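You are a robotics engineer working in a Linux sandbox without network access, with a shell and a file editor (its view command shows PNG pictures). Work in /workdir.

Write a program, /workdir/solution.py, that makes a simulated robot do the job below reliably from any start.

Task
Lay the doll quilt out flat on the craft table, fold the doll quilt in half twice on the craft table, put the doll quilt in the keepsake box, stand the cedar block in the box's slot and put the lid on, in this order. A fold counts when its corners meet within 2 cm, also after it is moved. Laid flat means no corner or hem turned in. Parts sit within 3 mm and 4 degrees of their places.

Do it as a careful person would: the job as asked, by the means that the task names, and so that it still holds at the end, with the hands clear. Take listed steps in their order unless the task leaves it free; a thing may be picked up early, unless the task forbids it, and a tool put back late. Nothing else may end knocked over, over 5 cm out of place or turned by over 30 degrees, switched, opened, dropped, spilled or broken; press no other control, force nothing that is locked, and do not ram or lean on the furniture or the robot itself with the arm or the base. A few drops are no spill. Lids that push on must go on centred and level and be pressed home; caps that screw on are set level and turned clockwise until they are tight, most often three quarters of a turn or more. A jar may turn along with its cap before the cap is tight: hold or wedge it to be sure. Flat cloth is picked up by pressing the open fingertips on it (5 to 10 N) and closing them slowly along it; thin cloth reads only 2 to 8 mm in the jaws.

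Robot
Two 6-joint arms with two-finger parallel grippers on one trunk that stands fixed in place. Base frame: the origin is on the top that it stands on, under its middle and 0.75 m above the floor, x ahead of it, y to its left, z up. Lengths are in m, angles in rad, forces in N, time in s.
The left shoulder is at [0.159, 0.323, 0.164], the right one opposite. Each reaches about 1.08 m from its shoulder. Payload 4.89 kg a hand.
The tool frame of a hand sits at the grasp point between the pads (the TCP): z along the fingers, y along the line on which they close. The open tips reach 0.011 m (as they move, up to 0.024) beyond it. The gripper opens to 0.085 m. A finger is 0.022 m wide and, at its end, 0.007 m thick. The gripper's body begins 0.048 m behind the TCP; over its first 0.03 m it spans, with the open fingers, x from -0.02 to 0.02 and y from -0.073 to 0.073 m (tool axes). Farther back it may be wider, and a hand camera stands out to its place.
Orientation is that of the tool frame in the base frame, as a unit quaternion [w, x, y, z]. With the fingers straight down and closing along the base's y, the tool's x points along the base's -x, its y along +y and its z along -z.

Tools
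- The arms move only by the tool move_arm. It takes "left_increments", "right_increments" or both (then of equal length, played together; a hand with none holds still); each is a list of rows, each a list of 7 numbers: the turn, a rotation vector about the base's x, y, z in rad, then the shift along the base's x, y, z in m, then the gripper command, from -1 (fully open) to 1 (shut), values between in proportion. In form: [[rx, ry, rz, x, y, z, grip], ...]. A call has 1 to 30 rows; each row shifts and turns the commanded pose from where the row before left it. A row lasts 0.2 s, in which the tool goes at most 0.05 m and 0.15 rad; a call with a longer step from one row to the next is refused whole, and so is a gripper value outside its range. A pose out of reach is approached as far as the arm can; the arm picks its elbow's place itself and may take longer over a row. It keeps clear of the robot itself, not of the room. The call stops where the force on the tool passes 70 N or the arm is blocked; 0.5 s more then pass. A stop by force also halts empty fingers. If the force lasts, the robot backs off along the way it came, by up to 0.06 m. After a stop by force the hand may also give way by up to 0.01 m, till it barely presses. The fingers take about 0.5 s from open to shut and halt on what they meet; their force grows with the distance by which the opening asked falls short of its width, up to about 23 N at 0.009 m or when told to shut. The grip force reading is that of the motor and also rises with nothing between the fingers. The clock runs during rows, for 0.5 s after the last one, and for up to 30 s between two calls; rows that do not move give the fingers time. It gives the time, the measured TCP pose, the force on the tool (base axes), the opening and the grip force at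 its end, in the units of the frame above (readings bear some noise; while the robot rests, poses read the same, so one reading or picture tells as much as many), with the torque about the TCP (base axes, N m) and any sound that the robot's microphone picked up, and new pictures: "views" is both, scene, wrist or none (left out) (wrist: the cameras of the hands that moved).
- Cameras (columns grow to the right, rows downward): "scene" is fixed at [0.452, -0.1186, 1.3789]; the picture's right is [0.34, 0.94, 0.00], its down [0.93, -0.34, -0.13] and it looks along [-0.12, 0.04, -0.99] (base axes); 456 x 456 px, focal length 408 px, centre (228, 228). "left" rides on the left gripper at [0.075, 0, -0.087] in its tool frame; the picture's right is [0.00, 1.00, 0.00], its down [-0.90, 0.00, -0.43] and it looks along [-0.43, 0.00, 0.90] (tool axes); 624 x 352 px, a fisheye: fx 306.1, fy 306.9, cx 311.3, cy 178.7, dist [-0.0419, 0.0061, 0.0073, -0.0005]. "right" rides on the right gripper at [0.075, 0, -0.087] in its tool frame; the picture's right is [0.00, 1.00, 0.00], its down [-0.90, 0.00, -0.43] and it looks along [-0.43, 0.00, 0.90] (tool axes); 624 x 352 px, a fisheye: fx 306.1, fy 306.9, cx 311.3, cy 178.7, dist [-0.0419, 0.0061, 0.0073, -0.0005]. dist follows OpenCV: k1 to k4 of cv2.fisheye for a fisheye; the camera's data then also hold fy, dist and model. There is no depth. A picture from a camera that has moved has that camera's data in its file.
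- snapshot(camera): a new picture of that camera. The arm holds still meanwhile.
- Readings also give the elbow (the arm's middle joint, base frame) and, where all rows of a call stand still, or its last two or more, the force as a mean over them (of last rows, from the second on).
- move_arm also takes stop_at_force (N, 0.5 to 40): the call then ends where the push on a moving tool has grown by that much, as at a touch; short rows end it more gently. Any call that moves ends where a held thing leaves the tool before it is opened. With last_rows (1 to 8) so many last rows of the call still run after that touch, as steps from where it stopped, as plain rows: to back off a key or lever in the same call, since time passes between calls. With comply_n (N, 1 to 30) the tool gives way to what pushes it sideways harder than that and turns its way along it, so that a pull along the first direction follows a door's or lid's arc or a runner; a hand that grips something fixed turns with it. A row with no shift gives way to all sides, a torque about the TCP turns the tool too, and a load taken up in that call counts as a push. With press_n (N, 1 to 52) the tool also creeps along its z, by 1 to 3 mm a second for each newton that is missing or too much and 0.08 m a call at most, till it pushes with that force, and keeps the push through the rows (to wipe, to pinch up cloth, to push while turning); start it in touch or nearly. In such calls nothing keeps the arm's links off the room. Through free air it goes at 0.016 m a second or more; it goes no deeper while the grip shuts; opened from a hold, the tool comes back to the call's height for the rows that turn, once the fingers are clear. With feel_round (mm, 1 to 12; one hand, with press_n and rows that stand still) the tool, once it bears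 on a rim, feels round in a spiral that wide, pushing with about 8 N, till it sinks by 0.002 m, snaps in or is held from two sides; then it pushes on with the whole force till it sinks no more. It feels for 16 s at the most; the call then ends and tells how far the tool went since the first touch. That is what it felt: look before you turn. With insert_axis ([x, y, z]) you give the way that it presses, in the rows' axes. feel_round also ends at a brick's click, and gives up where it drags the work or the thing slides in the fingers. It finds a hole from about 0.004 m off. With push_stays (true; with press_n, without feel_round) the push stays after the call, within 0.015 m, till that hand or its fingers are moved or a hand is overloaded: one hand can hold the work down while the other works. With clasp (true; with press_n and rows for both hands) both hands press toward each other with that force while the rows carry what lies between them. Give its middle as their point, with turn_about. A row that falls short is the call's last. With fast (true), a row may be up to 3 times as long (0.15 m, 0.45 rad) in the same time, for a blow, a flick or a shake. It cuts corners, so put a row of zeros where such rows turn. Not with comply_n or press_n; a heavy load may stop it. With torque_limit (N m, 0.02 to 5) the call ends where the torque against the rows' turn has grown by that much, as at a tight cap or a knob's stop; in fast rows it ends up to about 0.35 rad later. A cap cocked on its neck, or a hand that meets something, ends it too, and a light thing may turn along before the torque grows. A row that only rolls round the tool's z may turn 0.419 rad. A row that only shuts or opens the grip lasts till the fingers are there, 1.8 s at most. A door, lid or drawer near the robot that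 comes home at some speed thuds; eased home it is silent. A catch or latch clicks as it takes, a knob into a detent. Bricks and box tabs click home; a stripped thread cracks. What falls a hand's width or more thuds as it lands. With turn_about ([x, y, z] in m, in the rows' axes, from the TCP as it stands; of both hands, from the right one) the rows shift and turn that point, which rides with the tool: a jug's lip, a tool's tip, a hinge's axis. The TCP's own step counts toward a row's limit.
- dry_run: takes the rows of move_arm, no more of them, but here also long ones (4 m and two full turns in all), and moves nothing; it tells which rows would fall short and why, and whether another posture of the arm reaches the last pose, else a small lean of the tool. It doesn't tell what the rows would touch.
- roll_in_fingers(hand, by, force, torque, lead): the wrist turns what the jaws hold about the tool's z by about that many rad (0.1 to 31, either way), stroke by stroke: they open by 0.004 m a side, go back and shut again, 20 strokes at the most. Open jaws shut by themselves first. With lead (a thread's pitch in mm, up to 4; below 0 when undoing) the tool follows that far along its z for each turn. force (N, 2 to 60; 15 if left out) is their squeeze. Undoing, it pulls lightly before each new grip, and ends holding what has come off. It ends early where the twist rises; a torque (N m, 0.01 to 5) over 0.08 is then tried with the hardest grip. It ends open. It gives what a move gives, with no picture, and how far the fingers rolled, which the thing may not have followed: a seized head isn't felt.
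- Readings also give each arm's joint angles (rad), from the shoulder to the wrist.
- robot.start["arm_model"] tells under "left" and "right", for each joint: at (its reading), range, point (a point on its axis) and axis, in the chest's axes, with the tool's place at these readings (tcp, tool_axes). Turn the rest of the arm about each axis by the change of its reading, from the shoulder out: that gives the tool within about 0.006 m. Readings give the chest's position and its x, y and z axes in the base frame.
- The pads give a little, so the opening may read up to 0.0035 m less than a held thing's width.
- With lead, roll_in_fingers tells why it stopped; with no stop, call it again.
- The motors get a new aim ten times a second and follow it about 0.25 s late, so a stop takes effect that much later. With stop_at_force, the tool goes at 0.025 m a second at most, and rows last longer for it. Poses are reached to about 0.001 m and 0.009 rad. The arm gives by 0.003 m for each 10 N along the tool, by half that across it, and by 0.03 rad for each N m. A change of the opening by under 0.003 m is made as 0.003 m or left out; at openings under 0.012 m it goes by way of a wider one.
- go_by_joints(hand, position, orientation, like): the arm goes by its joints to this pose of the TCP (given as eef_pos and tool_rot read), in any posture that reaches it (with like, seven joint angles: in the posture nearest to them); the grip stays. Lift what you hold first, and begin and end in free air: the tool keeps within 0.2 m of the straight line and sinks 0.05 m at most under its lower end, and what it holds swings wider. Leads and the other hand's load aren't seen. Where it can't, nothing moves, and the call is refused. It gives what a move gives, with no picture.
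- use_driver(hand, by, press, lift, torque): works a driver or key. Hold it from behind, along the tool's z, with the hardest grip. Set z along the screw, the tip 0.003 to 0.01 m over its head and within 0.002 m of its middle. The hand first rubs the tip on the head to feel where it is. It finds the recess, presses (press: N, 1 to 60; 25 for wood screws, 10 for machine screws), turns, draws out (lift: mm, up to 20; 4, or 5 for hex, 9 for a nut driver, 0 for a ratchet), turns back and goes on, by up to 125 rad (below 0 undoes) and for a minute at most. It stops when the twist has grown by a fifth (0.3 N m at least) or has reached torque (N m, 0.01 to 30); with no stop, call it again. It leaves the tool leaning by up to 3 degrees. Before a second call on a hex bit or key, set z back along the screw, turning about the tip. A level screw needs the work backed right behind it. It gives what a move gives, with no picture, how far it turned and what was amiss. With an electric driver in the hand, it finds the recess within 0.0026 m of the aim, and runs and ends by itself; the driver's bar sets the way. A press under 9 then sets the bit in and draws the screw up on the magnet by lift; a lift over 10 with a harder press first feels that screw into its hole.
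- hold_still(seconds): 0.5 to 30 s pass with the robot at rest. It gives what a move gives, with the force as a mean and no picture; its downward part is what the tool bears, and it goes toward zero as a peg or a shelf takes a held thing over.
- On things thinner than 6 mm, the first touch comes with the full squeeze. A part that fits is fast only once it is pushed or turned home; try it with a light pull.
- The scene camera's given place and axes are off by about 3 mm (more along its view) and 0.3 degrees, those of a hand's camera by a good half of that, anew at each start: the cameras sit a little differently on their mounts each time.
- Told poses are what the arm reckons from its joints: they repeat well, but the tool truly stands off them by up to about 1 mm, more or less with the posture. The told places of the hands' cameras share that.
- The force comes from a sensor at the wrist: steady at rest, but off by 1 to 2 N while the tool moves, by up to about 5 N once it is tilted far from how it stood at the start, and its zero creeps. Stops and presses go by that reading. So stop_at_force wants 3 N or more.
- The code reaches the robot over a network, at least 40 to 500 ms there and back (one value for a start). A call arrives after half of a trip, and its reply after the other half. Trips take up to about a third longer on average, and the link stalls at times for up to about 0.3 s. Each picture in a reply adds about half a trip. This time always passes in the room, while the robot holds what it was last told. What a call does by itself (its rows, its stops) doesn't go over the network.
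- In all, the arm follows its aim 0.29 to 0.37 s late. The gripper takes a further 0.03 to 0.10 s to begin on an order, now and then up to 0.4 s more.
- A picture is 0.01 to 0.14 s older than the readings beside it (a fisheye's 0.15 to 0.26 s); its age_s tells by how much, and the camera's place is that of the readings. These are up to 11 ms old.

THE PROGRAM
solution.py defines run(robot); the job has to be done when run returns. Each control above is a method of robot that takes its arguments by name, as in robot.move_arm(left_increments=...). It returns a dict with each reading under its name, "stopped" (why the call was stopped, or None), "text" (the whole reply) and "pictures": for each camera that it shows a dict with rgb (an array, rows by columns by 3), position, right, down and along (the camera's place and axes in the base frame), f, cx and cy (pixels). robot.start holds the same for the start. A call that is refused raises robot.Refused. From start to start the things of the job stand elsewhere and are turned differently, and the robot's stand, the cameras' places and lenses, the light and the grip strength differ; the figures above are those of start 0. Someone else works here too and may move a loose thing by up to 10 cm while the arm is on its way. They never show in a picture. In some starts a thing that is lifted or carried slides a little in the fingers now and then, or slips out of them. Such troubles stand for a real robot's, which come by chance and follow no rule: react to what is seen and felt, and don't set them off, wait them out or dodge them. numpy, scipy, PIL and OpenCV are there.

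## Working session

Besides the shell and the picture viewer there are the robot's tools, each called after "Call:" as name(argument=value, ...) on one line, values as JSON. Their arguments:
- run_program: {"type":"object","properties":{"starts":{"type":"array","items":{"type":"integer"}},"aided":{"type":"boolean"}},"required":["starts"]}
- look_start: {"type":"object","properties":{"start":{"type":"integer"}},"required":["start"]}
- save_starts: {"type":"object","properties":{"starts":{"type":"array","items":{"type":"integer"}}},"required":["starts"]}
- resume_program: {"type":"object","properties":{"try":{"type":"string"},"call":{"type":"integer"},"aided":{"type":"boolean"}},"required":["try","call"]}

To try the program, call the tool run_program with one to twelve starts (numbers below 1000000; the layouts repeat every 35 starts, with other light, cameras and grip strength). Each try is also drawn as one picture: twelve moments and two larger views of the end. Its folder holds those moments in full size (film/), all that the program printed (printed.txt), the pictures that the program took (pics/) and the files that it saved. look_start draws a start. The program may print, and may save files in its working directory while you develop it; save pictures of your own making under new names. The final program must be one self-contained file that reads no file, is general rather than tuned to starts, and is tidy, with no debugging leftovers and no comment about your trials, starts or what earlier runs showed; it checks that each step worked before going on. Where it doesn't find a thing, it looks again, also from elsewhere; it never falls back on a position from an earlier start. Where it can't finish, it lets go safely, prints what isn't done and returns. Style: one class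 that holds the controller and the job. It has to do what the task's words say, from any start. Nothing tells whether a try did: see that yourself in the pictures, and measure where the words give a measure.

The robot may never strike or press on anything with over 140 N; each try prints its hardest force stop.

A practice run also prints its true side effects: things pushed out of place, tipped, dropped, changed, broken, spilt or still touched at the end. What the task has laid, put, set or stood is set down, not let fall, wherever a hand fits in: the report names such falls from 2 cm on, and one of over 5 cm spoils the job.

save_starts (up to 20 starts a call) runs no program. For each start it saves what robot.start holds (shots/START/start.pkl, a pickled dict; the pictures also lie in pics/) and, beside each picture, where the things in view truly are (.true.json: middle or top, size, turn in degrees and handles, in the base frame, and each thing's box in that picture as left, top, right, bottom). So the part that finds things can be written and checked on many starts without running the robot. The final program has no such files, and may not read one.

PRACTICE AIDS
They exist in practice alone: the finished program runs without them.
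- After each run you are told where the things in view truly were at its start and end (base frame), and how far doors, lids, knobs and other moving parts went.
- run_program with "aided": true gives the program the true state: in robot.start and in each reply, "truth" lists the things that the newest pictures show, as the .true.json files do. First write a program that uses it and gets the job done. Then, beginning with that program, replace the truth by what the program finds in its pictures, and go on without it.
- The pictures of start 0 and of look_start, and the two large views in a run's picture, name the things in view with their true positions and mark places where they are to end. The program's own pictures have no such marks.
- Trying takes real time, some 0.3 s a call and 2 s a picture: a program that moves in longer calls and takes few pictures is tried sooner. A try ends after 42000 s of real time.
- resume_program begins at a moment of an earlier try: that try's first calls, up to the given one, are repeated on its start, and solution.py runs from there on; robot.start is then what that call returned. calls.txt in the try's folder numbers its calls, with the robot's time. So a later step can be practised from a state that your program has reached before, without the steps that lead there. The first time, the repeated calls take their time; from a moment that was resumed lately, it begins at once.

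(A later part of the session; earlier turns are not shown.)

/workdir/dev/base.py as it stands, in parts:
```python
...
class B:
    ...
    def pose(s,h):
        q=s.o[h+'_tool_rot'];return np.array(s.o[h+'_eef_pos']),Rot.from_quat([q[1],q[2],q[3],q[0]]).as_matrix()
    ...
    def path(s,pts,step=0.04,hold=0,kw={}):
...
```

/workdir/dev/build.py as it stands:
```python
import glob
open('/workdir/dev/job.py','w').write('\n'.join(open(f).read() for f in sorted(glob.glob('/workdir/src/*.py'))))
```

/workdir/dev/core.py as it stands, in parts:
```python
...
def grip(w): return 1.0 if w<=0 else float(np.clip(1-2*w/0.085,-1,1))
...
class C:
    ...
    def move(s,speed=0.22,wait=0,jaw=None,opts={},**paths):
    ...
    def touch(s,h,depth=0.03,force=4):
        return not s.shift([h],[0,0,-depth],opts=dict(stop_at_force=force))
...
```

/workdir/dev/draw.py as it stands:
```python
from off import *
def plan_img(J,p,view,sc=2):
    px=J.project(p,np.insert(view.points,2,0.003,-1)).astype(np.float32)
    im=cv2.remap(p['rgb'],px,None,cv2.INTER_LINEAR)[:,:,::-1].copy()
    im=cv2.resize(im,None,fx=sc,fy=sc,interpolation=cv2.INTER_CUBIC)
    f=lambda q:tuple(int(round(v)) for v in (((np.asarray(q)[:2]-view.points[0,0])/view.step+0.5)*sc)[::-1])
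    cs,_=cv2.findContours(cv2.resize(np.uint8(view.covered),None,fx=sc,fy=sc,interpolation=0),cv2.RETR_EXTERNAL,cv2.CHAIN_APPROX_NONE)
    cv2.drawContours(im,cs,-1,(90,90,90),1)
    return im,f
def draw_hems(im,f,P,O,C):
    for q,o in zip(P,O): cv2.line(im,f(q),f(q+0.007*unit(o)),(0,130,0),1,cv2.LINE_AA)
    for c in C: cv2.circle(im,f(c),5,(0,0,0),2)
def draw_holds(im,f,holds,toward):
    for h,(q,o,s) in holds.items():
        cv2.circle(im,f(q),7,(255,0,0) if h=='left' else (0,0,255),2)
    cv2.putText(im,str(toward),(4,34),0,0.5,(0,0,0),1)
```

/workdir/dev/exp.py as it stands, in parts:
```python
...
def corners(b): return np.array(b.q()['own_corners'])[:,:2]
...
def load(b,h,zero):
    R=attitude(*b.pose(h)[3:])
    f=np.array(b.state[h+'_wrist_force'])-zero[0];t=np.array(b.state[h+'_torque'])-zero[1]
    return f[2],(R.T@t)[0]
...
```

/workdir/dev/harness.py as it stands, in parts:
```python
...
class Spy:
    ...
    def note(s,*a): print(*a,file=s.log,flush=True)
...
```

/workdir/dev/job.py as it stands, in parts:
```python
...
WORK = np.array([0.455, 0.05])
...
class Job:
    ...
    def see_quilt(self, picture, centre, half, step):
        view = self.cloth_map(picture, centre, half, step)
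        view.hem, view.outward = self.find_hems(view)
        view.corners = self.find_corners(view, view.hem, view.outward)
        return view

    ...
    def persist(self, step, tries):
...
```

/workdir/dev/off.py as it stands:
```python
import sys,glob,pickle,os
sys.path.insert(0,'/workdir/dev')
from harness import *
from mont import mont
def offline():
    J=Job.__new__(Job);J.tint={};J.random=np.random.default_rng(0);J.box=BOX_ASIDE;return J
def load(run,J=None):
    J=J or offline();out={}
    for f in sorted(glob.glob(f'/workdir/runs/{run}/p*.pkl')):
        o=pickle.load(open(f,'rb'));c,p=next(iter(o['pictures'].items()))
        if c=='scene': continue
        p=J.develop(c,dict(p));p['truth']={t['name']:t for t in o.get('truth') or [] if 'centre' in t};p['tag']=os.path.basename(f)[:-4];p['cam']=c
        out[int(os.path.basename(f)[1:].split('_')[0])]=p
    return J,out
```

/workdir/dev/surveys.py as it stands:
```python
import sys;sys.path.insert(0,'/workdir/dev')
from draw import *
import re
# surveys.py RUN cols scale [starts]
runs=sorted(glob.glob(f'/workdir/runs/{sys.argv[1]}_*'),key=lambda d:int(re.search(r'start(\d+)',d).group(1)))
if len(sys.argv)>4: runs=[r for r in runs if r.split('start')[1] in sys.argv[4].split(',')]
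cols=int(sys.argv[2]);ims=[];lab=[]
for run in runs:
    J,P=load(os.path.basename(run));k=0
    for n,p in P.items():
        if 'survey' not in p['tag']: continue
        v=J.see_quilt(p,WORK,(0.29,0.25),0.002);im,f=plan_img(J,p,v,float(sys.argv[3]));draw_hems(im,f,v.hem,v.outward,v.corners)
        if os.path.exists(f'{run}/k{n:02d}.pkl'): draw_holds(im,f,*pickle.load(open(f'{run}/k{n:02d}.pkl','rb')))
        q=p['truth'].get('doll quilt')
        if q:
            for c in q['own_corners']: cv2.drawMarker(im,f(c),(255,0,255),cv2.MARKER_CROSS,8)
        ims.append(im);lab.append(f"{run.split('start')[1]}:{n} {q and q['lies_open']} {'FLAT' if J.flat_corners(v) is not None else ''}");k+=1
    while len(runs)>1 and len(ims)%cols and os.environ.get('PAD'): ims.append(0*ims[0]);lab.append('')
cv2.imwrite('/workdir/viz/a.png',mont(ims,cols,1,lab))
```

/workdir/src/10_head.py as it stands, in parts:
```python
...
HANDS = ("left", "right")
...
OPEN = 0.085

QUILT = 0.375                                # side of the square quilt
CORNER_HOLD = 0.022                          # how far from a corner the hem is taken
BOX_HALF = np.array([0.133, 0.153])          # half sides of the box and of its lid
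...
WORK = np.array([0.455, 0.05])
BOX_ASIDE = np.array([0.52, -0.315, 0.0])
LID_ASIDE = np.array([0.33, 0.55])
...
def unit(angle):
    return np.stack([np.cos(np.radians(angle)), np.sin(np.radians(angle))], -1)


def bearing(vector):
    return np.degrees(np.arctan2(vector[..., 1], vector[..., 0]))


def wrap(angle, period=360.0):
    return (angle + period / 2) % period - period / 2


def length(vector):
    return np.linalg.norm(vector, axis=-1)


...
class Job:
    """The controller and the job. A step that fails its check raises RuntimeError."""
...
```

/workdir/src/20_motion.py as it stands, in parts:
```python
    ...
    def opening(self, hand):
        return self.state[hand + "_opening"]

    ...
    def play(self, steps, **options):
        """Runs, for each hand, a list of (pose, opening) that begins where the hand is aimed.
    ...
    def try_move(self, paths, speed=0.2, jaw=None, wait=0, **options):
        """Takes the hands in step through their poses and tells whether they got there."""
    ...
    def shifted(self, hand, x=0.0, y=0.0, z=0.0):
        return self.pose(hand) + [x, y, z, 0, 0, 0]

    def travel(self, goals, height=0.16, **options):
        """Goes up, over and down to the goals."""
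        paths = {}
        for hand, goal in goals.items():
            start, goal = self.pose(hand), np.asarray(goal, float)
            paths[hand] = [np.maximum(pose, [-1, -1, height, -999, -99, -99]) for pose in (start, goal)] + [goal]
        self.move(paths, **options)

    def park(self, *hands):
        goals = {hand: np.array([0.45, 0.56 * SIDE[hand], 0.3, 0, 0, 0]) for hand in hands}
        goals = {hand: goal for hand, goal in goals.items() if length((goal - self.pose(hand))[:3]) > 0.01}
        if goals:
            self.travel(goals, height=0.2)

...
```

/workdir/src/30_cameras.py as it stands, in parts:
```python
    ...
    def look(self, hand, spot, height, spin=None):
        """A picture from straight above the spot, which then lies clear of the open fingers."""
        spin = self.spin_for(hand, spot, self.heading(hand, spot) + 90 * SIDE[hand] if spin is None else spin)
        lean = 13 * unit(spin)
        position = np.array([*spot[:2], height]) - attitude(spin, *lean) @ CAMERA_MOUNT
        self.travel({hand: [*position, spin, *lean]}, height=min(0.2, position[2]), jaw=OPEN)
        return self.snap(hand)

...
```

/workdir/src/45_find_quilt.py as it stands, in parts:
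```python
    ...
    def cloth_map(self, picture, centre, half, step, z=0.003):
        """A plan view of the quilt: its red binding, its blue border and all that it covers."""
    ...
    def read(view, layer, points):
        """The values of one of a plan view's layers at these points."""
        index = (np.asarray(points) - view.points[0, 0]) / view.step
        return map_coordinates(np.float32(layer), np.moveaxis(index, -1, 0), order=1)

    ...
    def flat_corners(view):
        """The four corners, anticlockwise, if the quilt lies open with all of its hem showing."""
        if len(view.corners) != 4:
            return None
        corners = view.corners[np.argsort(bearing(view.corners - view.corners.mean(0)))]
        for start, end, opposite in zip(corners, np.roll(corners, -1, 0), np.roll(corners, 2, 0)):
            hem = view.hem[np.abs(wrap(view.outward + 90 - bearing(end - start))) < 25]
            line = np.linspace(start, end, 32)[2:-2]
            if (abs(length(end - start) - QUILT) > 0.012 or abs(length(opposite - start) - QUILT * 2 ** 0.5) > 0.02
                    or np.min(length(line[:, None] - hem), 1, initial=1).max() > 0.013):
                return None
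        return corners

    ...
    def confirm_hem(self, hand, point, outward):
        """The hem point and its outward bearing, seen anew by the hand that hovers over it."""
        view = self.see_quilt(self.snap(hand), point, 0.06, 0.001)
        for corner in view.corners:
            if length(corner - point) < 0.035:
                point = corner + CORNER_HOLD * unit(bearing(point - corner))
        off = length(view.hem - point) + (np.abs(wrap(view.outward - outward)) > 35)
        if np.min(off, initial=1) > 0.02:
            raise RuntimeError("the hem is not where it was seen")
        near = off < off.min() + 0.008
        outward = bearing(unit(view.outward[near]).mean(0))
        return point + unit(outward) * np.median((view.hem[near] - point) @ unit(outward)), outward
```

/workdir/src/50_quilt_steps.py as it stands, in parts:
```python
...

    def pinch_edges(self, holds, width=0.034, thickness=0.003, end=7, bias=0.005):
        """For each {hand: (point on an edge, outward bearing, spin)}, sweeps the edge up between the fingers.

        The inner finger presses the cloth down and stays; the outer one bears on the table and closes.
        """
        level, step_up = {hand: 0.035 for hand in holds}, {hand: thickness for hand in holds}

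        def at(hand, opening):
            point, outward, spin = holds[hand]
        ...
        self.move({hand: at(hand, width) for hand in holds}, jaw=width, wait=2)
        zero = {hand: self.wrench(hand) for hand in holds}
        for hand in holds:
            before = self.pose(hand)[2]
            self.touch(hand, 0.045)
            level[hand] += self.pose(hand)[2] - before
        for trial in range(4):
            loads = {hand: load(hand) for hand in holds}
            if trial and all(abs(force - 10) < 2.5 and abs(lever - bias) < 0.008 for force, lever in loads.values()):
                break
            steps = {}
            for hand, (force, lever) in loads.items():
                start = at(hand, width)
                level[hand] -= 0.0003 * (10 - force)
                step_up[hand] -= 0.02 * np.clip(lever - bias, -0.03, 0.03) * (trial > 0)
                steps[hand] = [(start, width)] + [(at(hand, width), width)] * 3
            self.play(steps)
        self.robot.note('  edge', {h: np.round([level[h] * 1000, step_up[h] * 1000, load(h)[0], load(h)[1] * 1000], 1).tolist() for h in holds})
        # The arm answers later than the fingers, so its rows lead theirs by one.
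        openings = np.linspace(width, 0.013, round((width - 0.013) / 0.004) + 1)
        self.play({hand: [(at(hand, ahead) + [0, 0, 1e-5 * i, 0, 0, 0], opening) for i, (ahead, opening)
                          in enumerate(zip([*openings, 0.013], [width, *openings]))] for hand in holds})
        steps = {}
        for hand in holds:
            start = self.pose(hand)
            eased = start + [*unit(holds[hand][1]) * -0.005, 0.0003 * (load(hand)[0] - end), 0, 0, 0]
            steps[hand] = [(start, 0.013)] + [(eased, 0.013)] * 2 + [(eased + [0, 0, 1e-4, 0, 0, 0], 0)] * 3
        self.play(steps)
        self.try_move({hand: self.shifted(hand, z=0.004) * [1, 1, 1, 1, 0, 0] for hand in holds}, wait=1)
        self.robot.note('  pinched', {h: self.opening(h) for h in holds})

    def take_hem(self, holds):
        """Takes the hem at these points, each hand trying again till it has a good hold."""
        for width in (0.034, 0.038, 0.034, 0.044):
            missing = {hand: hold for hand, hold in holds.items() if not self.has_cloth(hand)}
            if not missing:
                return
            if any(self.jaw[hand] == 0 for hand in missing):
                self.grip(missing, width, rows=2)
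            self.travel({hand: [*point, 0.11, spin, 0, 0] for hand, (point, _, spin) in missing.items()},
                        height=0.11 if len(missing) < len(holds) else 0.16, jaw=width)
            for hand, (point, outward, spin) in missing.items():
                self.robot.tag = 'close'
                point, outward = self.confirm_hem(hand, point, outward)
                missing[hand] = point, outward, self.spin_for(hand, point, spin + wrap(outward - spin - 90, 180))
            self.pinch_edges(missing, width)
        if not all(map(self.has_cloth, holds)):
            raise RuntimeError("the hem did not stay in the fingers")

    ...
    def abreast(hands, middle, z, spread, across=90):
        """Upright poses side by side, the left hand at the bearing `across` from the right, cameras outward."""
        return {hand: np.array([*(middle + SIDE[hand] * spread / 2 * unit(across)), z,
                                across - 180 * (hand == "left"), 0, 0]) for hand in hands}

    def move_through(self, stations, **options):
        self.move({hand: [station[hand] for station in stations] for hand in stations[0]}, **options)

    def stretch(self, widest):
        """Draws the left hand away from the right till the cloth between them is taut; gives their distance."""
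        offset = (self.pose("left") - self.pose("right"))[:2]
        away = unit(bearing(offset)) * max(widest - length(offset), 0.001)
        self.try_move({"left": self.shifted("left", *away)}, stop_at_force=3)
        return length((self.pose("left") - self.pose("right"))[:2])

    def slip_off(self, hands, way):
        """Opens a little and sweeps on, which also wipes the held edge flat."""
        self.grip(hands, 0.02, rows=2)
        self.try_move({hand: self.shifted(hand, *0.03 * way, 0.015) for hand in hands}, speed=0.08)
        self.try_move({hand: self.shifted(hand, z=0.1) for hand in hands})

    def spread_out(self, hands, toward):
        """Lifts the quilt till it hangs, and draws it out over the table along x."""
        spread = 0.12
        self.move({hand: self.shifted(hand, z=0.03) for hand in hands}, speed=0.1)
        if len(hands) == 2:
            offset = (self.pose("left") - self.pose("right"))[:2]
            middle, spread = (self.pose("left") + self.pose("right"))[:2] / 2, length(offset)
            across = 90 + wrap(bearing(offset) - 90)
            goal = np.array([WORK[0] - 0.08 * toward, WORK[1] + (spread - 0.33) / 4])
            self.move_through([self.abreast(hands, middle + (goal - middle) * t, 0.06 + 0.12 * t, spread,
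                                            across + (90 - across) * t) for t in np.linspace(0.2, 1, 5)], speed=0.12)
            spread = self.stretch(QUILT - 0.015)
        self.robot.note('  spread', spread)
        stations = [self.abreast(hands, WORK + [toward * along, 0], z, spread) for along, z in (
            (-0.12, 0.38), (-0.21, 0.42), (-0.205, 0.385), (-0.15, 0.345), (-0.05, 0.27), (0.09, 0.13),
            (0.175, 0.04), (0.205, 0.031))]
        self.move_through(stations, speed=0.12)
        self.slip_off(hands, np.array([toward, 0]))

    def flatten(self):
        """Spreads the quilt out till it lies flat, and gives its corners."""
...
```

```bash
cd /workdir; ls runs | tail -30; python dev/build.py; cat > /tmp/a.py <<'E'
import sys;sys.path.insert(0,'/workdir/dev')
from draw import *
for run in sorted(glob.glob('/workdir/runs/07[24]_*')):
    J,P=load(os.path.basename(run))
    for n,p in P.items():
        q=p['truth'].get('doll quilt')
        if 'survey' not in p['tag'] or not q or q['lies_open']<0.93: continue
        for step in (0.002,0.001):
            v=J.see_quilt(p,WORK,(0.29,0.25),step);T=np.array(q['own_corners'])
            if len(v.corners)==0: continue
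            e=[v.corners[length(v.corners-t[:2]).argmin()]-t[:2] for t in T]
            print(os.path.basename(run),n,step,q['lies_open'],len(v.corners),np.round(np.array(e)*1000).astype(int).tolist(),np.round(T[:,2]*1000))
print(q)
E
python /tmp/a.py
```

```text
068_start4
068_start6
069_start14
069_start25
069_start33
069_start6
070_start10
070_start14
070_start17
070_start25
070_start28
070_start33
071_start25
072_start1
072_start10
072_start21
072_start28
072_start33
072_start6
073_start6
074_start1
074_start10
074_start16
074_start2
074_start21
074_start25
074_start6
074_start7
075_start25
076_start16
072_start1 15 0.002 0.93 3 [[6, -4], [4, -4], [-5, 292], [-2, -2]] [1. 3. 1. 3.]
072_start1 15 0.001 0.93 3 [[3, -1], [6, 0], [-3, 296], [-1, -1]] [1. 3. 1. 3.]
074_start1 14 0.002 0.97 2 [[2, 1], [361, -20], [354, -4], [0, 0]] [1. 1. 2. 1.]
074_start1 14 0.001 0.97 2 [[1, 1], [360, -20], [357, -5], [3, -1]] [1. 1. 2. 1.]
074_start1 18 0.002 0.99 3 [[2, 1], [5, -2], [3, 1], [19, -360]] [0. 3. 1. 1.]
074_start1 18 0.001 0.99 3 [[2, 1], [5, -2], [5, 5], [19, -360]] [0. 3. 1. 1.]
074_start1 23 0.002 0.93 2 [[1, 2], [13, 348], [2, -2], [-330, -6]] [ 1. 19.  1.  1.]
074_start1 23 0.001 0.93 2 [[1, 2], [14, 348], [3, -2], [-329, -6]] [ 1. 19.  1.  1.]
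074_start16 18 0.002 0.99 2 [[-367, 23], [-3, -1], [-3, 1], [-372, 13]] [-1. 11.  2.  1.]
074_start16 18 0.001 0.99 3 [[-1, -2], [-3, 0], [-2, 1], [20, 356]] [-1. 11.  2.  1.]
074_start16 23 0.002 1.0 3 [[0, -4], [-5, 3], [365, 0], [-3, -7]] [ 1. 18.  1.  1.]
074_start16 23 0.001 1.0 3 [[-1, -1], [-3, 5], [364, 0], [-4, -7]] [ 1. 18.  1.  1.]
074_start2 8 0.002 0.96 4 [[-5, 0], [-2, -4], [0, -4], [2, -3]] [1. 1. 1. 3.]
074_start2 8 0.001 0.96 4 [[-6, -3], [-2, -3], [0, -4], [1, -4]] [1. 1. 1. 3.]
074_start2 11 0.002 0.99 3 [[1, 0], [15, -354], [1, -7], [2, -1]] [1. 1. 1. 4.]
074_start2 11 0.001 0.99 3 [[1, 0], [15, -354], [1, -4], [0, -1]] [1. 1. 1. 4.]
074_start2 15 0.002 0.99 3 [[-2, 5], [10, -354], [3, -6], [3, -1]] [1. 1. 1. 4.]
074_start2 15 0.001 0.99 3 [[-2, 5], [10, -354], [0, -5], [1, 0]] [1. 1. 1. 4.]
074_start2 19 0.002 0.97 3 [[-4, 4], [-3, 4], [-1, -6], [-10, 350]] [1. 1. 1. 2.]
074_start2 19 0.001 0.97 3 [[-1, 4], [-3, 5], [2, -7], [-7, 349]] [1. 1. 1. 2.]
074_start2 22 0.002 1.0 3 [[-4, 2], [-17, -356], [2, -10], [-4, -4]] [9. 1. 1. 8.]
074_start2 22 0.001 1.0 3 [[-4, 2], [-17, -356], [2, -10], [-1, -5]] [9. 1. 1. 8.]
074_start21 28 0.002 0.98 3 [[-3, 0], [-352, -4], [0, -2], [-1, -2]] [1. 1. 6. 4.]
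074_start21 28 0.001 0.98 3 [[-3, 0], [-354, -4], [-2, -2], [-1, 0]] [1. 1. 6. 4.]
074_start21 31 0.002 0.99 4 [[-4, -5], [-2, -1], [0, -1], [-3, 4]] [1. 1. 4. 3.]
074_start21 31 0.001 0.99 4 [[-3, 1], [-2, -1], [0, -1], [-3, 4]] [1. 1. 4. 3.]
074_start6 8 0.002 0.99 4 [[-5, 0], [0, -3], [-11, -6], [-1, -1]] [ 1.  1. 17.  1.]
074_start6 8 0.001 0.99 4 [[-4, 0], [0, -2], [-10, -6], [-3, -1]] [ 1.  1. 17.  1.]
074_start6 13 0.002 0.97 4 [[2, 5], [-5, 5], [-1, -3], [0, -1]] [12.  1. 11.  1.]
074_start6 13 0.001 0.97 4 [[1, 5], [-2, 4], [-2, -3], [1, -1]] [12.  1. 11.  1.]
074_start6 16 0.002 0.99 4 [[-3, 6], [-3, 3], [-6, 1], [-2, 0]] [ 8.  1. 14.  1.]
074_start6 16 0.001 0.99 4 [[-3, 4], [-2, 3], [-7, -2], [-3, 0]] [ 8.  1. 14.  1.]
074_start6 17 0.002 0.99 4 [[-3, 6], [0, 1], [-5, 1], [-2, 0]] [ 8.  1. 14.  1.]
074_start6 17 0.001 0.99 4 [[-3, 6], [-3, 2], [-6, -2], [-2, 0]] [ 8.  1. 14.  1.]
074_start7 10 0.002 0.98 3 [[-3, -1], [0, -5], [-13, -342], [1, 3]] [1. 2. 3. 1.]
074_start7 10 0.001 0.98 3 [[0, -1], [1, -5], [-14, -342], [0, 3]] [1. 2. 3. 1.]
074_start7 14 0.002 0.99 3 [[2, 3], [9, -358], [1, 2], [-1, 1]] [1. 1. 6. 2.]
074_start7 14 0.001 0.99 3 [[1, 3], [8, -358], [2, 1], [-1, 2]] [1. 1. 6. 2.]
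074_start7 19 0.002 0.99 4 [[-1, 6], [1, 3], [3, 2], [2, 0]] [ 1.  1. 11.  1.]
074_start7 19 0.001 0.99 4 [[0, 5], [-3, 5], [3, 2], [2, 2]] [ 1.  1. 11.  1.]
{'name': 'doll quilt', 'centre': [0.421, 0.071, 0.002], 'corners': [[0.231, -0.11, 0.001], [0.569, -0.119, 0.002], [0.573, 0.244, 0.016], [0.246, 0.263, 0.008]], 'top_z': 0.03, 'own_corners': [[0.57, -0.116, 0.004], [0.575, 0.225, 0.019], [0.246, 0.263, 0.008], [0.231, -0.11, 0.001]], 'lies_open': 0.94}
```

```bash
cd /workdir; cat > /tmp/a.py <<'E'
import sys;sys.path.insert(0,'/workdir/dev')
from draw import *
ims=[]
for run,n in (('074_start7',19),('074_start21',31),('074_start6',17)):
    J,P=load(run);p=P[n]
    v=J.see_quilt(p,WORK,(0.24,0.24),0.001);im,f=plan_img(J,p,v,1);draw_hems(im,f,[],[],v.corners)
    for c in p['truth']['doll quilt']['own_corners']: cv2.drawMarker(im,f(c),(255,0,255),cv2.MARKER_CROSS,8)
    ims.append(im)
cv2.imwrite('viz/a.png',np.hstack(ims))
E
python /tmp/a.py
```

```text
(no output)
```

View /workdir/viz/a.png

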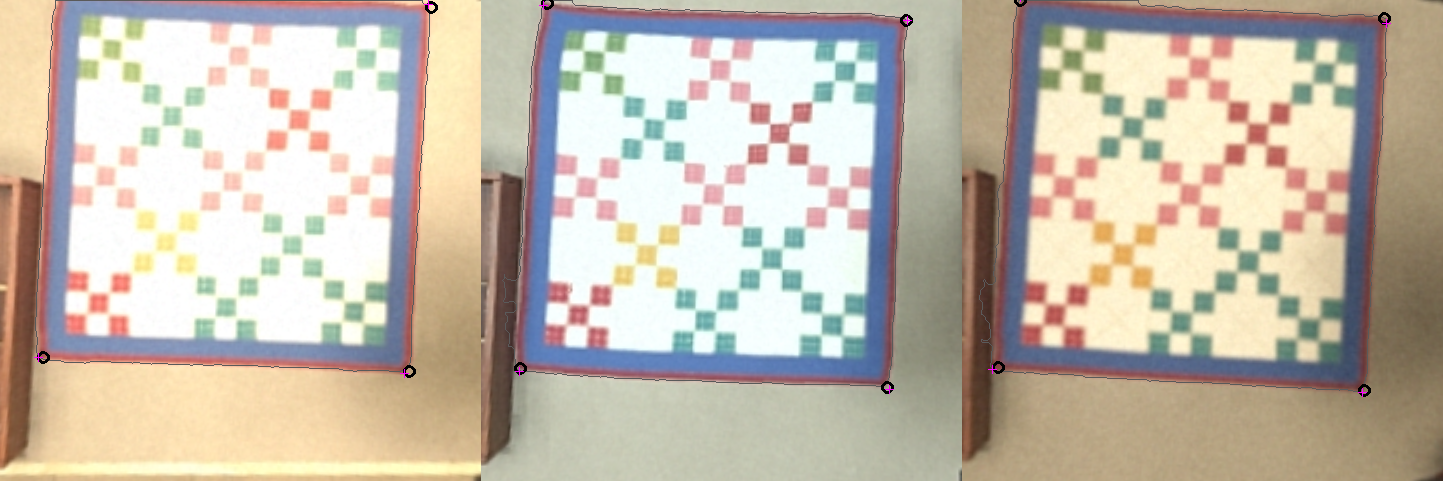

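```bash
cd /workdir; python - <<'E'
import re
p='src/50_quilt_steps.py';s=open(p).read()
s=s.replace("def pinch_edges(self, holds, width=0.034, thickness=0.003, end=7, bias=0.005):","def pinch_edges(self, holds, width, thickness=0.003):")
s=s.replace("abs(lever - bias) < 0.008","abs(lever - 0.005) < 0.008").replace("np.clip(lever - bias,","np.clip(lever - 0.005,").replace("(load(hand)[0] - end)","(load(hand)[0] - 7)")
s=s.replace("for width in (0.034, 0.038, 0.034, 0.044):","for width in (0.04, 0.044, 0.04, 0.048):")
s=s.replace("""    def take_hem(self, holds):""","""    def pinch_tops(self, poses):
        \"\"\"At each {hand: pose}, presses both fingertips on the cloth and gathers its top layer between them.\"\"\"
        self.travel({hand: [*pose[:2], 0.045, *pose[3:]] for hand, pose in poses.items()}, jaw=0.04)
        for hand in poses:
            self.touch(hand, 0.04)
            self.play({hand: [(self.pose(hand), width) for width in (*np.linspace(0.04, 0, 7), 0, 0)]}, press_n=7)
            self.try_move({hand: self.shifted(hand, z=0.004)})
        self.robot.note('  top pinched', {h: self.opening(h) for h in poses})
        if not all(map(self.has_cloth, poses)):
            raise RuntimeError("the cloth did not stay in the fingers")

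    def take_hem(self, holds):""")
s=s.replace("""        self.try_move({hand: self.shifted(hand, z=0.1) for hand in hands})
""","""        self.grip(hands, OPEN, rows=3)
        self.try_move({hand: self.shifted(hand, z=0.1) for hand in hands})
""")
s=s.replace("""        stations = [self.abreast(hands, WORK + [toward * along, 0], z, spread) for along, z in (
            (-0.12, 0.38), (-0.21, 0.42), (-0.205, 0.385), (-0.15, 0.345), (-0.05, 0.27), (0.09, 0.13),
            (0.175, 0.04), (0.205, 0.031))]
""","""        middle = WORK - [0.035 * (toward > 0), 0]
        stations = [self.abreast(hands, middle + [toward * along, 0], z, spread) for along, z in (
            (-0.12, 0.38), (-0.21, 0.42), (-0.205, 0.385), (-0.15, 0.345), (-0.05, 0.27), (0.09, 0.13),
            (0.175, 0.04), (0.205, 0.031))]
""")
s+='''
    def fold_once(self, corners):
        """Lifts the quilt by the middles of two hems, so that its halves hang together, and lays them down."""
        field = self.measure_field(corners)
        middles = (field + np.roll(field, -1, 0)) / 2
        axes = bearing(middles - np.roll(middles, 2, 0)) % 360
        across = axes[np.abs(axes - 120).argmin()]
        self.robot.note('  across', across, 'mid err', (field.mean(0) - np.mean(self.robot.truth['doll quilt']['own_corners'], 0)[:2]) * 1000)
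        spread = length(middles[0] - middles[2]) if across in axes[::2] else length(middles[1] - middles[3])
        spread += 2 * (BORDER - 0.02)
        self.pinch_tops(self.abreast(HANDS, field.mean(0), 0, spread, across))
        self.move({hand: self.shifted(hand, z=0.03) for hand in HANDS}, speed=0.1)
        spread = self.stretch(QUILT - 0.02)
        middle = (self.pose("left") + self.pose("right"))[:2] / 2
        goal = FOLDED + [0, 0.17]
        self.robot.note('  spread', spread)
        self.move_through([self.abreast(HANDS, middle + (goal - middle) * t, 0.27, spread, across + (180 - across) * t)
                           for t in np.linspace(0, 1, 7)], speed=0.12, wait=2)
        self.move_through([self.abreast(HANDS, goal - [0, along], z, spread, 180) for along, z in (
            (0, 0.25), (0.02, 0.215), (0.1, 0.16), (0.22, 0.04), (0.25, 0.031))], speed=0.12)
        self.slip_off(HANDS, np.array([0, -1]))
'''
open(p,'w').write(s)
p='src/45_find_quilt.py';s=open(p).read()
s=s.replace("""            if (abs(length(end - start) - QUILT) > 0.012 or abs(length(opposite - start) - QUILT * 2 ** 0.5) > 0.02
""","""            if (abs(length(end - start) - QUILT) > 0.015 or abs(length(opposite - start) - QUILT * 2 ** 0.5) > 0.02
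""")
s=s.replace("""        off = length(view.hem - point) + (np.abs(wrap(view.outward - outward)) > 35)
        if np.min(off, initial=1) > 0.02:""","""        off = length(view.hem - point) + 0.0005 * np.maximum(np.abs(wrap(view.outward - outward)) - 25, 0)
        if np.min(off, initial=1) > 0.035:""")
s=s.replace("""        near = off < off.min() + 0.008
        outward = bearing(unit(view.outward[near]).mean(0))
        return point + unit(outward) * np.median((view.hem[near] - point) @ unit(outward)), outward
""","""        nearest = view.hem[off.argmin()]
        near = (length(view.hem - nearest) < 0.014) & (np.abs(wrap(view.outward - view.outward[off.argmin()])) < 30)
        outward = bearing(unit(view.outward[near]).mean(0))
        point = nearest + unit(outward + 90) * np.clip((point - nearest) @ unit(outward + 90), -0.005, 0.005)
        return point + unit(outward) * np.median((view.hem[near] - point) @ unit(outward)), outward
""")
s+='''
    def fit_sides(self, view, layer, corners):
        """Moves the sides of a four-sided figure to where the layer falls off outward; gives the new corners."""
        along, across = np.linspace(0.08, 0.92, 40), np.arange(-0.014, 0.014, 0.0005)
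        lines = []
        for start, end in zip(corners, np.roll(corners, -1, 0)):
            outward = unit(bearing(end - start) - 90)
            points = (start + along[:, None] * (end - start))[:, None] + across[:, None] * outward
            found = across[cv2.GaussianBlur(np.diff(self.read(view, layer, points)), (13, 1), 2.5).argmin(1)]
            first, last = least_squares(lambda p: np.interp(along, (0, 1), p) - found, [np.median(found)] * 2,
                                        loss="cauchy", f_scale=0.001).x
            lines.append(np.cross([*start + first * outward, 1], [*end + last * outward, 1]))
        crossings = np.cross(np.roll(lines, 1, 0), lines)
        return crossings[:, :2] / crossings[:, 2:]

    def measure_field(self, corners):
        """The corners of the field inside the flat quilt's border, from two views half a turn apart."""
        middle, fields = corners.mean(0), []
        for spin in (90, -90):
            view = self.cloth_map(self.look("left", middle, 0.6, spin), middle, 0.28, 0.001)
            fields.append(self.fit_sides(view, -view.blue, middle + (corners - middle) * (1 - 2 * BORDER / QUILT)))
        self.robot.note('  fields', (fields[0] - fields[1]).ravel() * 1000, length(fields[0] - np.roll(fields[0], 1, 0)))
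        return np.mean(fields, 0)
'''
open(p,'w').write(s)
p='src/10_head.py';s=open(p).read()
s=s.replace("QUILT = 0.375                                # side of the square quilt\n","QUILT = 0.37                                 # side of the square quilt\nBORDER = 0.028                               # width of its blue border with the red binding\n")
s=s.replace("BOX_ASIDE =","FOLDED = np.array([0.44, 0.05])\nBOX_ASIDE =")
open(p,'w').write(s)
E
grep -n "QUILT" src/*.py; python dev/build.py
cat > /tmp/a.py <<'E'
import sys;sys.path.insert(0,'/workdir/dev')
from draw import *
for run,n in (('074_start7',19),('074_start21',31),('074_start6',17),('074_start6',8)):
    J,P=load(run);p=P[n]
    v=J.see_quilt(p,WORK,(0.33,0.25),0.002);c=J.flat_corners(v);print(c is not None)
    if c is None: continue
    m=c.mean(0);v=J.cloth_map(p,m,0.28,0.001)
    f=J.fit_sides(v,-v.blue,m+(c-m)*(1-2*BORDER/QUILT));o=J.fit_sides(v,v.red,c)
    print(length(f-np.roll(f,1,0)),length(o-np.roll(o,1,0)),(f.mean(0)-np.mean(p['truth']['doll quilt']['own_corners'],0)[:2])*1000,(f.mean(0)-o.mean(0))*1000)
E
python /tmp/a.py
```

```text
src/10_head.py:23:QUILT = 0.37                                 # side of the square quilt
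src/45_find_quilt.py:102:            if (abs(length(end - start) - QUILT) > 0.015 or abs(length(opposite - start) - QUILT * 2 ** 0.5) > 0.02
src/45_find_quilt.py:135:        return np.where(plain < QUILT - 0.02, 2 * plain - doubted - 0.004 * np.maximum(askew - 55, 0), -9)
src/45_find_quilt.py:202:            fields.append(self.fit_sides(view, -view.blue, middle + (corners - middle) * (1 - 2 * BORDER / QUILT)))
src/50_quilt_steps.py:117:            spread = self.stretch(QUILT - 0.015)
src/50_quilt_steps.py:158:        spread = self.stretch(QUILT - 0.02)
True
[0.324 0.32  0.323 0.319] [0.374 0.369 0.372 0.367] [1.63  0.412] [0.602 0.118]
True
[0.317 0.317 0.321 0.317] [0.368 0.365 0.374 0.369] [-1.62  -1.986] [-0.97   0.031]
True
[0.319 0.321 0.322 0.325] [0.37  0.369 0.373 0.373] [-0.857 -0.052] [ 0.064 -0.031]
True
[0.318 0.321 0.319 0.32 ] [0.369 0.371 0.368 0.37 ] [-3.148  0.175] [-0.271 -0.101]
```

```bash
cd /workdir; python - <<'E'
p='src/50_quilt_steps.py';s=open(p).read()
a=s.index("        middle = WORK - [0.035");b=s.index("        self.slip_off(hands, np.array([toward, 0]))")
s=s[:a]+"""        start, end = WORK + np.array([(0.21, 0), (-0.205, 0)] if toward < 0 else [(-0.245, -0.03), (0.17, 0)])
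        self.move_through([self.abreast(hands, start + (end - start) * t, z, spread) for t, z in (
            (0.22, 0.38), (0, 0.42), (0.01, 0.385), (0.145, 0.345), (0.385, 0.27), (0.72, 0.13), (0.93, 0.04),
            (1, 0.031))], speed=0.12)
"""+s[b:]
s=s.replace("self.stretch(QUILT - 0.015)","self.stretch(QUILT - 0.01)")
open(p,'w').write(s)
p='src/45_find_quilt.py';s=open(p).read()
s=s.replace("plain < QUILT - 0.02","plain < QUILT - 0.015").replace("abs(length(end - start) - QUILT) > 0.015","abs(length(end - start) - QUILT) > 0.013")
open(p,'w').write(s)
p='src/10_head.py';s=open(p).read()
s=s.replace("BORDER = 0.028","BORDER = 0.025")
open(p,'w').write(s)
E
python dev/build.py
cat > solution.py <<'E'
import sys;sys.path.insert(0,'/workdir/dev')
from harness import *
@guarded
def run(robot):
    R=Spy(robot);J=Job(R);J.dev_rounds=7
    J.park(*HANDS);J.persist(J.make_room,3)
    c=J.flatten();R.tag='field';J.fold_once(c)
    J.park('right');R.tag='half'
    for s in (0,180): J.look('left',FOLDED,0.36,s)
    print(R.truth['doll quilt'],J.state['clock'])
E
```

```text
(no output)
```

Call:
run_program(starts=[2,6,7,16,25,31], aided=true)

```text
start 2: the program ran to its end; ended at 280 s after 109 calls; force stops 0; side effects: none; picture: runs/077_start2/film.png
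truly, at the start (base frame, m): doll quilt middle [0.447, 0.121, 0.021], its own corners [[0.457, 0.089, 0.001], [0.557, 0.158, 0.007], [0.499, 0.234, 0.001], [0.356, 0.017, 0.001]], 29% lying open; craft table top [0.29, 0.1, 0.0], turned 90.0 degrees; keepsake box top [0.486, -0.197, 0.006], turned 104.0 degrees; keepsake box middle [0.468, -0.201, 0.032], turned 104.0 degrees; cedar block middle [0.601, 0.369, 0.03], turned 90.0 degrees; keepsake box lid middle [0.387, 0.477, 0.022], turned 96.0 degrees; cedar block board middle [0.601, 0.369, 0.004], turned 90.0 degrees
truly, at the end (base frame, m): doll quilt middle [0.439, 0.048, 0.002], its own corners [[0.626, 0.138, 0.002], [0.256, 0.139, 0.002], [0.253, 0.138, 0.001], [0.627, 0.13, 0.001]], 51% lying open; craft table top [0.29, 0.1, 0.0], turned 90.0 degrees; keepsake box top [0.521, -0.294, 0.006], turned 179.0 degrees; keepsake box middle [0.521, -0.313, 0.032], turned 179.0 degrees; cedar block middle [0.601, 0.369, 0.03], turned 90.0 degrees; keepsake box lid middle [0.387, 0.477, 0.022], turned 96.0 degrees
{'name': 'doll quilt', 'centre': [0.439, 0.048, 0.002], 'corners': [[0.253, 0.138, 0.001], [0.25, -0.048, 0.006], [0.628, -0.047, 0.014], [0.626, 0.138, 0.002]], 'top_z': 0.016, 'own_corners': [[0.626, 0.138, 0.002], [0.256, 0.139, 0.002], [0.253, 0.138, 0.001], [0.627, 0.13, 0.001]], 'lies_open': 0.51} 278.9

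start 6: the program ran to its end; ended at 651 s after 261 calls; force stops 0; side effects: none; picture: runs/077_start6/film.png
truly, at the start (base frame, m): doll quilt middle [0.513, 0.026, 0.021], its own corners [[0.524, -0.013, 0.001], [0.612, 0.051, 0.006], [0.565, 0.143, 0.001], [0.413, -0.085, 0.013]], 30% lying open; craft table top [0.34, 0.05, 0.0], turned 90.0 degrees; keepsake box top [0.505, -0.27, 0.006], turned -7.0 degrees; keepsake box middle [0.507, -0.251, 0.032], turned -7.0 degrees; cedar block middle [0.693, 0.288, 0.027], turned 126.0 degrees; keepsake box lid middle [0.428, 0.441, 0.022], turned 105.0 degrees
truly, at the end (base frame, m): doll quilt middle [0.464, 0.055, 0.002], its own corners [[0.635, -0.138, 0.01], [0.28, -0.101, 0.024], [0.296, 0.256, 0.001], [0.659, 0.21, 0.008]], 97% lying open; craft table top [0.34, 0.05, 0.0], turned 90.0 degrees; keepsake box top [0.519, -0.332, 0.006], turned -1.0 degrees; keepsake box middle [0.52, -0.313, 0.032], turned -1.0 degrees; cedar block middle [0.693, 0.288, 0.027], turned 126.0 degrees; keepsake box lid middle [0.33, 0.549, 0.022], turned 90.0 degrees; cedar block board middle [0.668, 0.349, 0.004], turned 94.0 degrees
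Spreading the quilt again: a hand did not reach its pose
Spreading the quilt again: stopped in row 10 (left hand): the held thing left the tool; the commanded pose is now the measured one
EXC RuntimeError('the quilt could not be laid flat') ['run:34', 'run:7', 'flatten:792']

start 7: the program ran to its end; ended at 592 s after 248 calls; force stops 1, the hardest at 70 N; side effects: none; picture: runs/077_start7/film.png
truly, at the start (base frame, m): doll quilt middle [0.455, 0.159, 0.021], its own corners [[0.479, 0.128, 0.001], [0.546, 0.246, 0.024], [0.453, 0.302, 0.001], [0.377, 0.055, 0.001]], 29% lying open; craft table top [0.29, 0.1, 0.0], turned 90.0 degrees; keepsake box top [0.454, -0.221, 0.006], turned -71.0 degrees; keepsake box middle [0.472, -0.215, 0.032], turned -71.0 degrees; cedar block middle [0.639, 0.422, 0.03], turned 22.0 degrees; keepsake box lid middle [0.378, 0.467, 0.022], turned 100.0 degrees
truly, at the end (base frame, m): doll quilt middle [0.471, 0.044, 0.001], its own corners [[0.649, -0.142, 0.001], [0.639, 0.223, 0.001], [0.286, 0.233, 0.001], [0.283, -0.141, 0.001]], 100% lying open; craft table top [0.29, 0.1, 0.0], turned 90.0 degrees; keepsake box top [0.519, -0.329, 0.006], turned -2.0 degrees; keepsake box middle [0.52, -0.31, 0.032], turned -2.0 degrees; cedar block middle [0.639, 0.422, 0.03], turned 22.0 degrees; keepsake box lid middle [0.378, 0.467, 0.022], turned 100.0 degrees; cedar block board middle [0.623, 0.373, 0.004], turned 97.0 degrees
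EXC RuntimeError('the quilt could not be laid flat') ['run:34', 'run:7', 'flatten:792']

start 16: the program ran to its end; ended at 422 s after 169 calls; force stops 0; side effects: none; picture: runs/077_start16/film.png
truly, at the start (base frame, m): doll quilt middle [0.436, 0.098, 0.021], its own corners [[0.458, 0.078, 0.001], [0.523, 0.206, 0.018], [0.443, 0.186, 0.001], [0.346, -0.017, 0.001]], 27% lying open; craft table top [0.29, 0.1, 0.0], turned 90.0 degrees; keepsake box top [0.505, -0.235, 0.006], turned 10.0 degrees; keepsake box middle [0.501, -0.217, 0.032], turned 10.0 degrees; cedar block middle [0.633, 0.353, 0.03], turned 120.0 degrees; keepsake box lid middle [0.372, 0.477, 0.022], turned 105.0 degrees; cedar block board middle [0.608, 0.365, 0.004], turned 84.0 degrees
truly, at the end (base frame, m): doll quilt middle [0.441, 0.05, 0.003], its own corners [[0.251, 0.137, 0.008], [0.258, 0.133, 0.002], [0.634, 0.129, 0.001], [0.603, 0.143, 0.004]], 50% lying open; craft table top [0.29, 0.1, 0.0], turned 90.0 degrees; keepsake box top [0.52, -0.332, 0.006], turned 1.0 degrees; keepsake box middle [0.52, -0.313, 0.032], turned 1.0 degrees; cedar block middle [0.633, 0.353, 0.03], turned 120.0 degrees; keepsake box lid middle [0.372, 0.477, 0.022], turned 105.0 degrees
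{'name': 'doll quilt', 'centre': [0.441, 0.05, 0.003], 'corners': [[0.251, 0.137, 0.008], [0.255, -0.048, 0.015], [0.622, -0.034, 0.016], [0.634, 0.129, 0.001]], 'top_z': 0.02, 'own_corners': [[0.251, 0.137, 0.008], [0.258, 0.133, 0.002], [0.634, 0.129, 0.001], [0.603, 0.143, 0.004]], 'lies_open': 0.5} 422.0

start 25: the program ran to its end; ended at 535 s after 233 calls; force stops 0; side effects: none; picture: runs/077_start25/film.png
truly, at the start (base frame, m): doll quilt middle [0.417, 0.044, 0.02], its own corners [[0.438, 0.013, 0.001], [0.511, 0.097, 0.007], [0.396, 0.168, 0.001], [0.307, -0.068, 0.002]], 28% lying open; craft table top [0.34, 0.05, 0.0], turned 90.0 degrees; keepsake box top [0.467, -0.24, 0.006], turned -86.0 degrees; keepsake box middle [0.486, -0.239, 0.032], turned -86.0 degrees; cedar block middle [0.605, 0.406, 0.009], turned 96.0 degrees; keepsake box lid middle [0.407, 0.426, 0.022], turned -162.0 degrees
truly, at the end (base frame, m): doll quilt middle [0.402, 0.045, 0.001], its own corners [[0.59, -0.141, 0.001], [0.588, 0.227, 0.001], [0.215, 0.234, 0.001], [0.216, -0.139, 0.001]], 100% lying open; craft table top [0.34, 0.05, 0.0], turned 90.0 degrees; keepsake box top [0.519, -0.327, 0.006], turned -1.0 degrees; keepsake box middle [0.52, -0.308, 0.032], turned -1.0 degrees; cedar block middle [0.605, 0.406, 0.009], turned 96.0 degrees; keepsake box lid middle [0.332, 0.55, 0.022], turned 180.0 degrees
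EXC RuntimeError('the quilt could not be laid flat') ['run:34', 'run:7', 'flatten:792']

start 31: the program ran to its end; ended at 608 s after 254 calls; force stops 0; side effects: none; picture: runs/077_start31/film.png
truly, at the start (base frame, m): doll quilt middle [0.408, 0.044, 0.021], its own corners [[0.422, 0.023, 0.001], [0.496, 0.139, 0.018], [0.42, 0.165, 0.001], [0.329, -0.071, 0.002]], 26% lying open; craft table top [0.29, 0.1, 0.0], turned 90.0 degrees; keepsake box top [0.452, -0.285, 0.006], turned -174.0 degrees; keepsake box middle [0.454, -0.303, 0.032], turned -174.0 degrees; cedar block middle [0.608, 0.41, 0.03], turned 37.0 degrees; keepsake box lid middle [0.354, 0.48, 0.022], turned -83.0 degrees; cedar block board middle [0.624, 0.384, 0.004], turned 94.0 degrees
truly, at the end (base frame, m): doll quilt middle [0.497, 0.046, 0.001], its own corners [[0.313, -0.148, 0.001], [0.329, 0.208, 0.001], [0.681, 0.235, 0.004], [0.679, -0.125, 0.021]], 100% lying open; craft table top [0.29, 0.1, 0.0], turned 90.0 degrees; keepsake box top [0.52, -0.299, 0.006], turned -179.0 degrees; keepsake box middle [0.52, -0.318, 0.032], turned -179.0 degrees; cedar block middle [0.608, 0.41, 0.03], turned 37.0 degrees; keepsake box lid middle [0.354, 0.48, 0.022], turned -83.0 degrees; cedar block board middle [0.624, 0.384, 0.004], turned 94.0 degrees
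EXC RuntimeError('the quilt could not be laid flat') ['run:34', 'run:7', 'flatten:792']
```

```bash
cd /workdir; for r in runs/077_*; do echo "## $r"; cut -c1-170 $r/log.txt | grep -v "edge {"; done; PAD=1 python dev/surveys.py 077 7 0.85
```

```text
## runs/077_start16
survey 5 55.5 (0.27, 0.063) corners 2 flat False
  pinched {'left': 0.0036, 'right': 0.0024}
  spread 0.36051087362241935
survey 8 131.2 (0.44, 0.04) corners 1 flat False
  pinched {'left': 0.0024, 'right': 0.0024}
  spread 0.2656004706321131
survey 12 208.7 (0.95, 0.023) corners 2 flat False
  pinched {'left': 0.0028, 'right': 0.0024}
  spread 0.3373012007093956
survey 15 277.7 (0.99, 0.019) corners 3 flat False
  pinched {'left': 0.0024, 'right': 0.0028}
  spread 0.3130000638977571
survey 18 345.2 (0.98, 0.016) corners 4 flat True
  fields [-1.299 -2.182 -1.102 -9.718 -1.109 -5.86  -0.858 -5.643] [0.325 0.316 0.32  0.322]
  across 89.43218215407043 mid err [-1.246 -1.25 ]
  top pinched {'left': 0.0024, 'right': 0.002}
  spread 0.3407324170078333
## runs/077_start2
survey 5 55.8 (0.29, 0.067) corners 1 flat False
  pinched {'left': 0.0021, 'right': 0.0023}
  spread 0.2608000766871053
survey 8 134.8 (0.98, 0.015) corners 4 flat False
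  pinched {'left': 0.0028, 'right': 0.0028}
  spread 0.3176056831985221
survey 11 208.0 (1.0, 0.011) corners 4 flat True
  fields [-0.655 -2.628 -0.552 -2.911  0.301 -2.427 -0.191 -2.87 ] [0.321 0.317 0.319 0.323]
  across 89.77797924983378 mid err [-0.931 -1.912]
  top pinched {'left': 0.0023, 'right': 0.0023}
  spread 0.33750013333330703
## runs/077_start25
survey 6 96.7 (0.28, 0.059) corners 1 flat False
  pinched {'left': 0.0031, 'right': 0.0028}
  spread 0.30110106276796833
survey 9 167.8 (0.97, 0.02) corners 2 flat False
  pinched {'left': 0.0028, 'right': 0.0028}
  spread 0.33550001490312936
survey 12 230.9 (0.99, 0.012) corners 2 flat False
  pinched {'left': 0.0028, 'right': 0.0031}
  spread 0.32500098461389315
survey 15 294.9 (1.0, 0.019) corners 3 flat False
  pinched {'left': 0.0028, 'right': 0.0025}
  spread 0.325902209259158
survey 18 356.6 (1.0, 0.011) corners 3 flat False
  pinched {'left': 0.0025, 'right': 0.0028}
  spread 0.32950006069802174
survey 21 419.7 (1.0, 0.02) corners 3 flat False
  pinched {'left': 0.0037, 'right': 0.0028}
  spread 0.3229003871165223
survey 24 481.2 (1.0, 0.013) corners 3 flat False
  pinched {'left': 0.0025, 'right': 0.0025}
  spread 0.33280181790368873
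## runs/077_start31
survey 5 45.7 (0.26, 0.063) corners 2 flat False
  pinched {'left': 0.0}
  pinched {'left': 0.0024}
  spread 0.12
survey 8 121.4 (0.37, 0.056) corners 0 flat False
  pinched {'left': 0.0, 'right': 0.0076}
  pinched {'left': 0.0027}
   stopped 11 close stopped in row 1 (right hand): the held thing left the tool; the commanded pose is now the measured one
  spread 0.2955067681120011
survey 12 247.1 (0.29, 0.051) corners 1 flat False
  pinched {'left': 0.0041}
  spread 0.12
survey 14 300.5 (0.45, 0.035) corners 3 flat False
  pinched {'left': 0.0116, 'right': 0.0024}
  pinched {'left': 0.0027}
  spread 0.32210006209251185
survey 18 387.9 (0.98, 0.022) corners 3 flat False
  pinched {'left': 0.0011, 'right': 0.0032}
  pinched {'left': 0.0032}
  spread 0.3195
survey 22 482.1 (0.96, 0.019) corners 2 flat False
  pinched {'left': 0.0024, 'right': 0.0024}
  spread 0.32100263238796034
survey 25 548.4 (0.97, 0.015) corners 3 flat False
  pinched {'left': 0.0032, 'right': 0.0032}
  spread 0.32390038592135084
## runs/077_start6
survey 5 81.6 (0.3, 0.061) corners 1 flat False
  pinched {'left': 0.0025, 'right': 0.0015}
  pinched {'right': 0.0029}
  spread 0.2829051077658373
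survey 9 187.9 (0.95, 0.024) corners 2 flat False
  pinched {'left': 0.0029, 'right': 0.0}
  pinched {'right': 0.0025}
  spread 0.3191000626762709
survey 13 283.6 (1.0, 0.014) corners 3 flat False
  pinched {'left': 0.0029, 'right': 0.0036}
  spread 0.3290025683790326
survey 16 355.1 (0.96, 0.018) corners 1 flat False
  pinched {'left': 0.0025, 'right': 0.0061}
   ! 18 close left hand out of reach, approached as far as the arm can: row 1 (row 1: the arm can't take that pose from this posture; short by 0.0 m and 0.087 rad)
survey 19 424.4 (0.46, 0.042) corners 1 flat False
  pinched {'left': 0.0015, 'right': 0.0025}
  pinched {'left': 0.008}
   stopped 22 close stopped in row 10 (left hand): the held thing left the tool; the commanded pose is now the measured one
survey 23 513.3 (0.29, 0.051) corners 3 flat False
  pinched {'left': 0.0029, 'right': 0.0025}
  spread 0.3217
survey 26 590.9 (0.48, 0.048) corners 1 flat False
  pinched {'left': 0.0021, 'right': 0.0021}
  spread 0.28800501731740713
## runs/077_start7
survey 7 85.8 (0.29, 0.06) corners 2 flat False
  pinched {'left': 0.0029, 'right': 0.0021}
  spread 0.31770006295246467
survey 10 164.1 (0.97, 0.018) corners 3 flat False
  pinched {'left': 0.0031, 'right': 0.0013}
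  pinched {'right': 0.0023}
  spread 0.33350053972969823
survey 14 252.3 (0.99, 0.019) corners 2 flat False
   stopped 16 close stopped in row 8 (left hand): the force on the tool passed its limit at 70 N (the readings are from after the stop); the
  pinched {'left': 0.0023, 'right': 0.0029}
  spread 0.3347003734685696
survey 17 321.3 (0.98, 0.02) corners 3 flat False
  pinched {'left': 0.0036, 'right': 0.0023}
  spread 0.33100037764328905
survey 20 389.6 (0.99, 0.018) corners 3 flat False
  pinched {'left': 0.0023, 'right': 0.0029}
  spread 0.3330038438216592
survey 23 459.7 (0.95, 0.018) corners 1 flat False
  pinched {'left': 0.0029, 'right': 0.0023}
  spread 0.2409
survey 27 538.1 (0.91, 0.025) corners 3 flat False
   stopped 29 close stopped in row 3 (left hand): the held thing left the tool; the commanded pose is now the measured one
  pinched {'left': 0.0023, 'right': 0.0023}
  spread 0.3267007499226165
```

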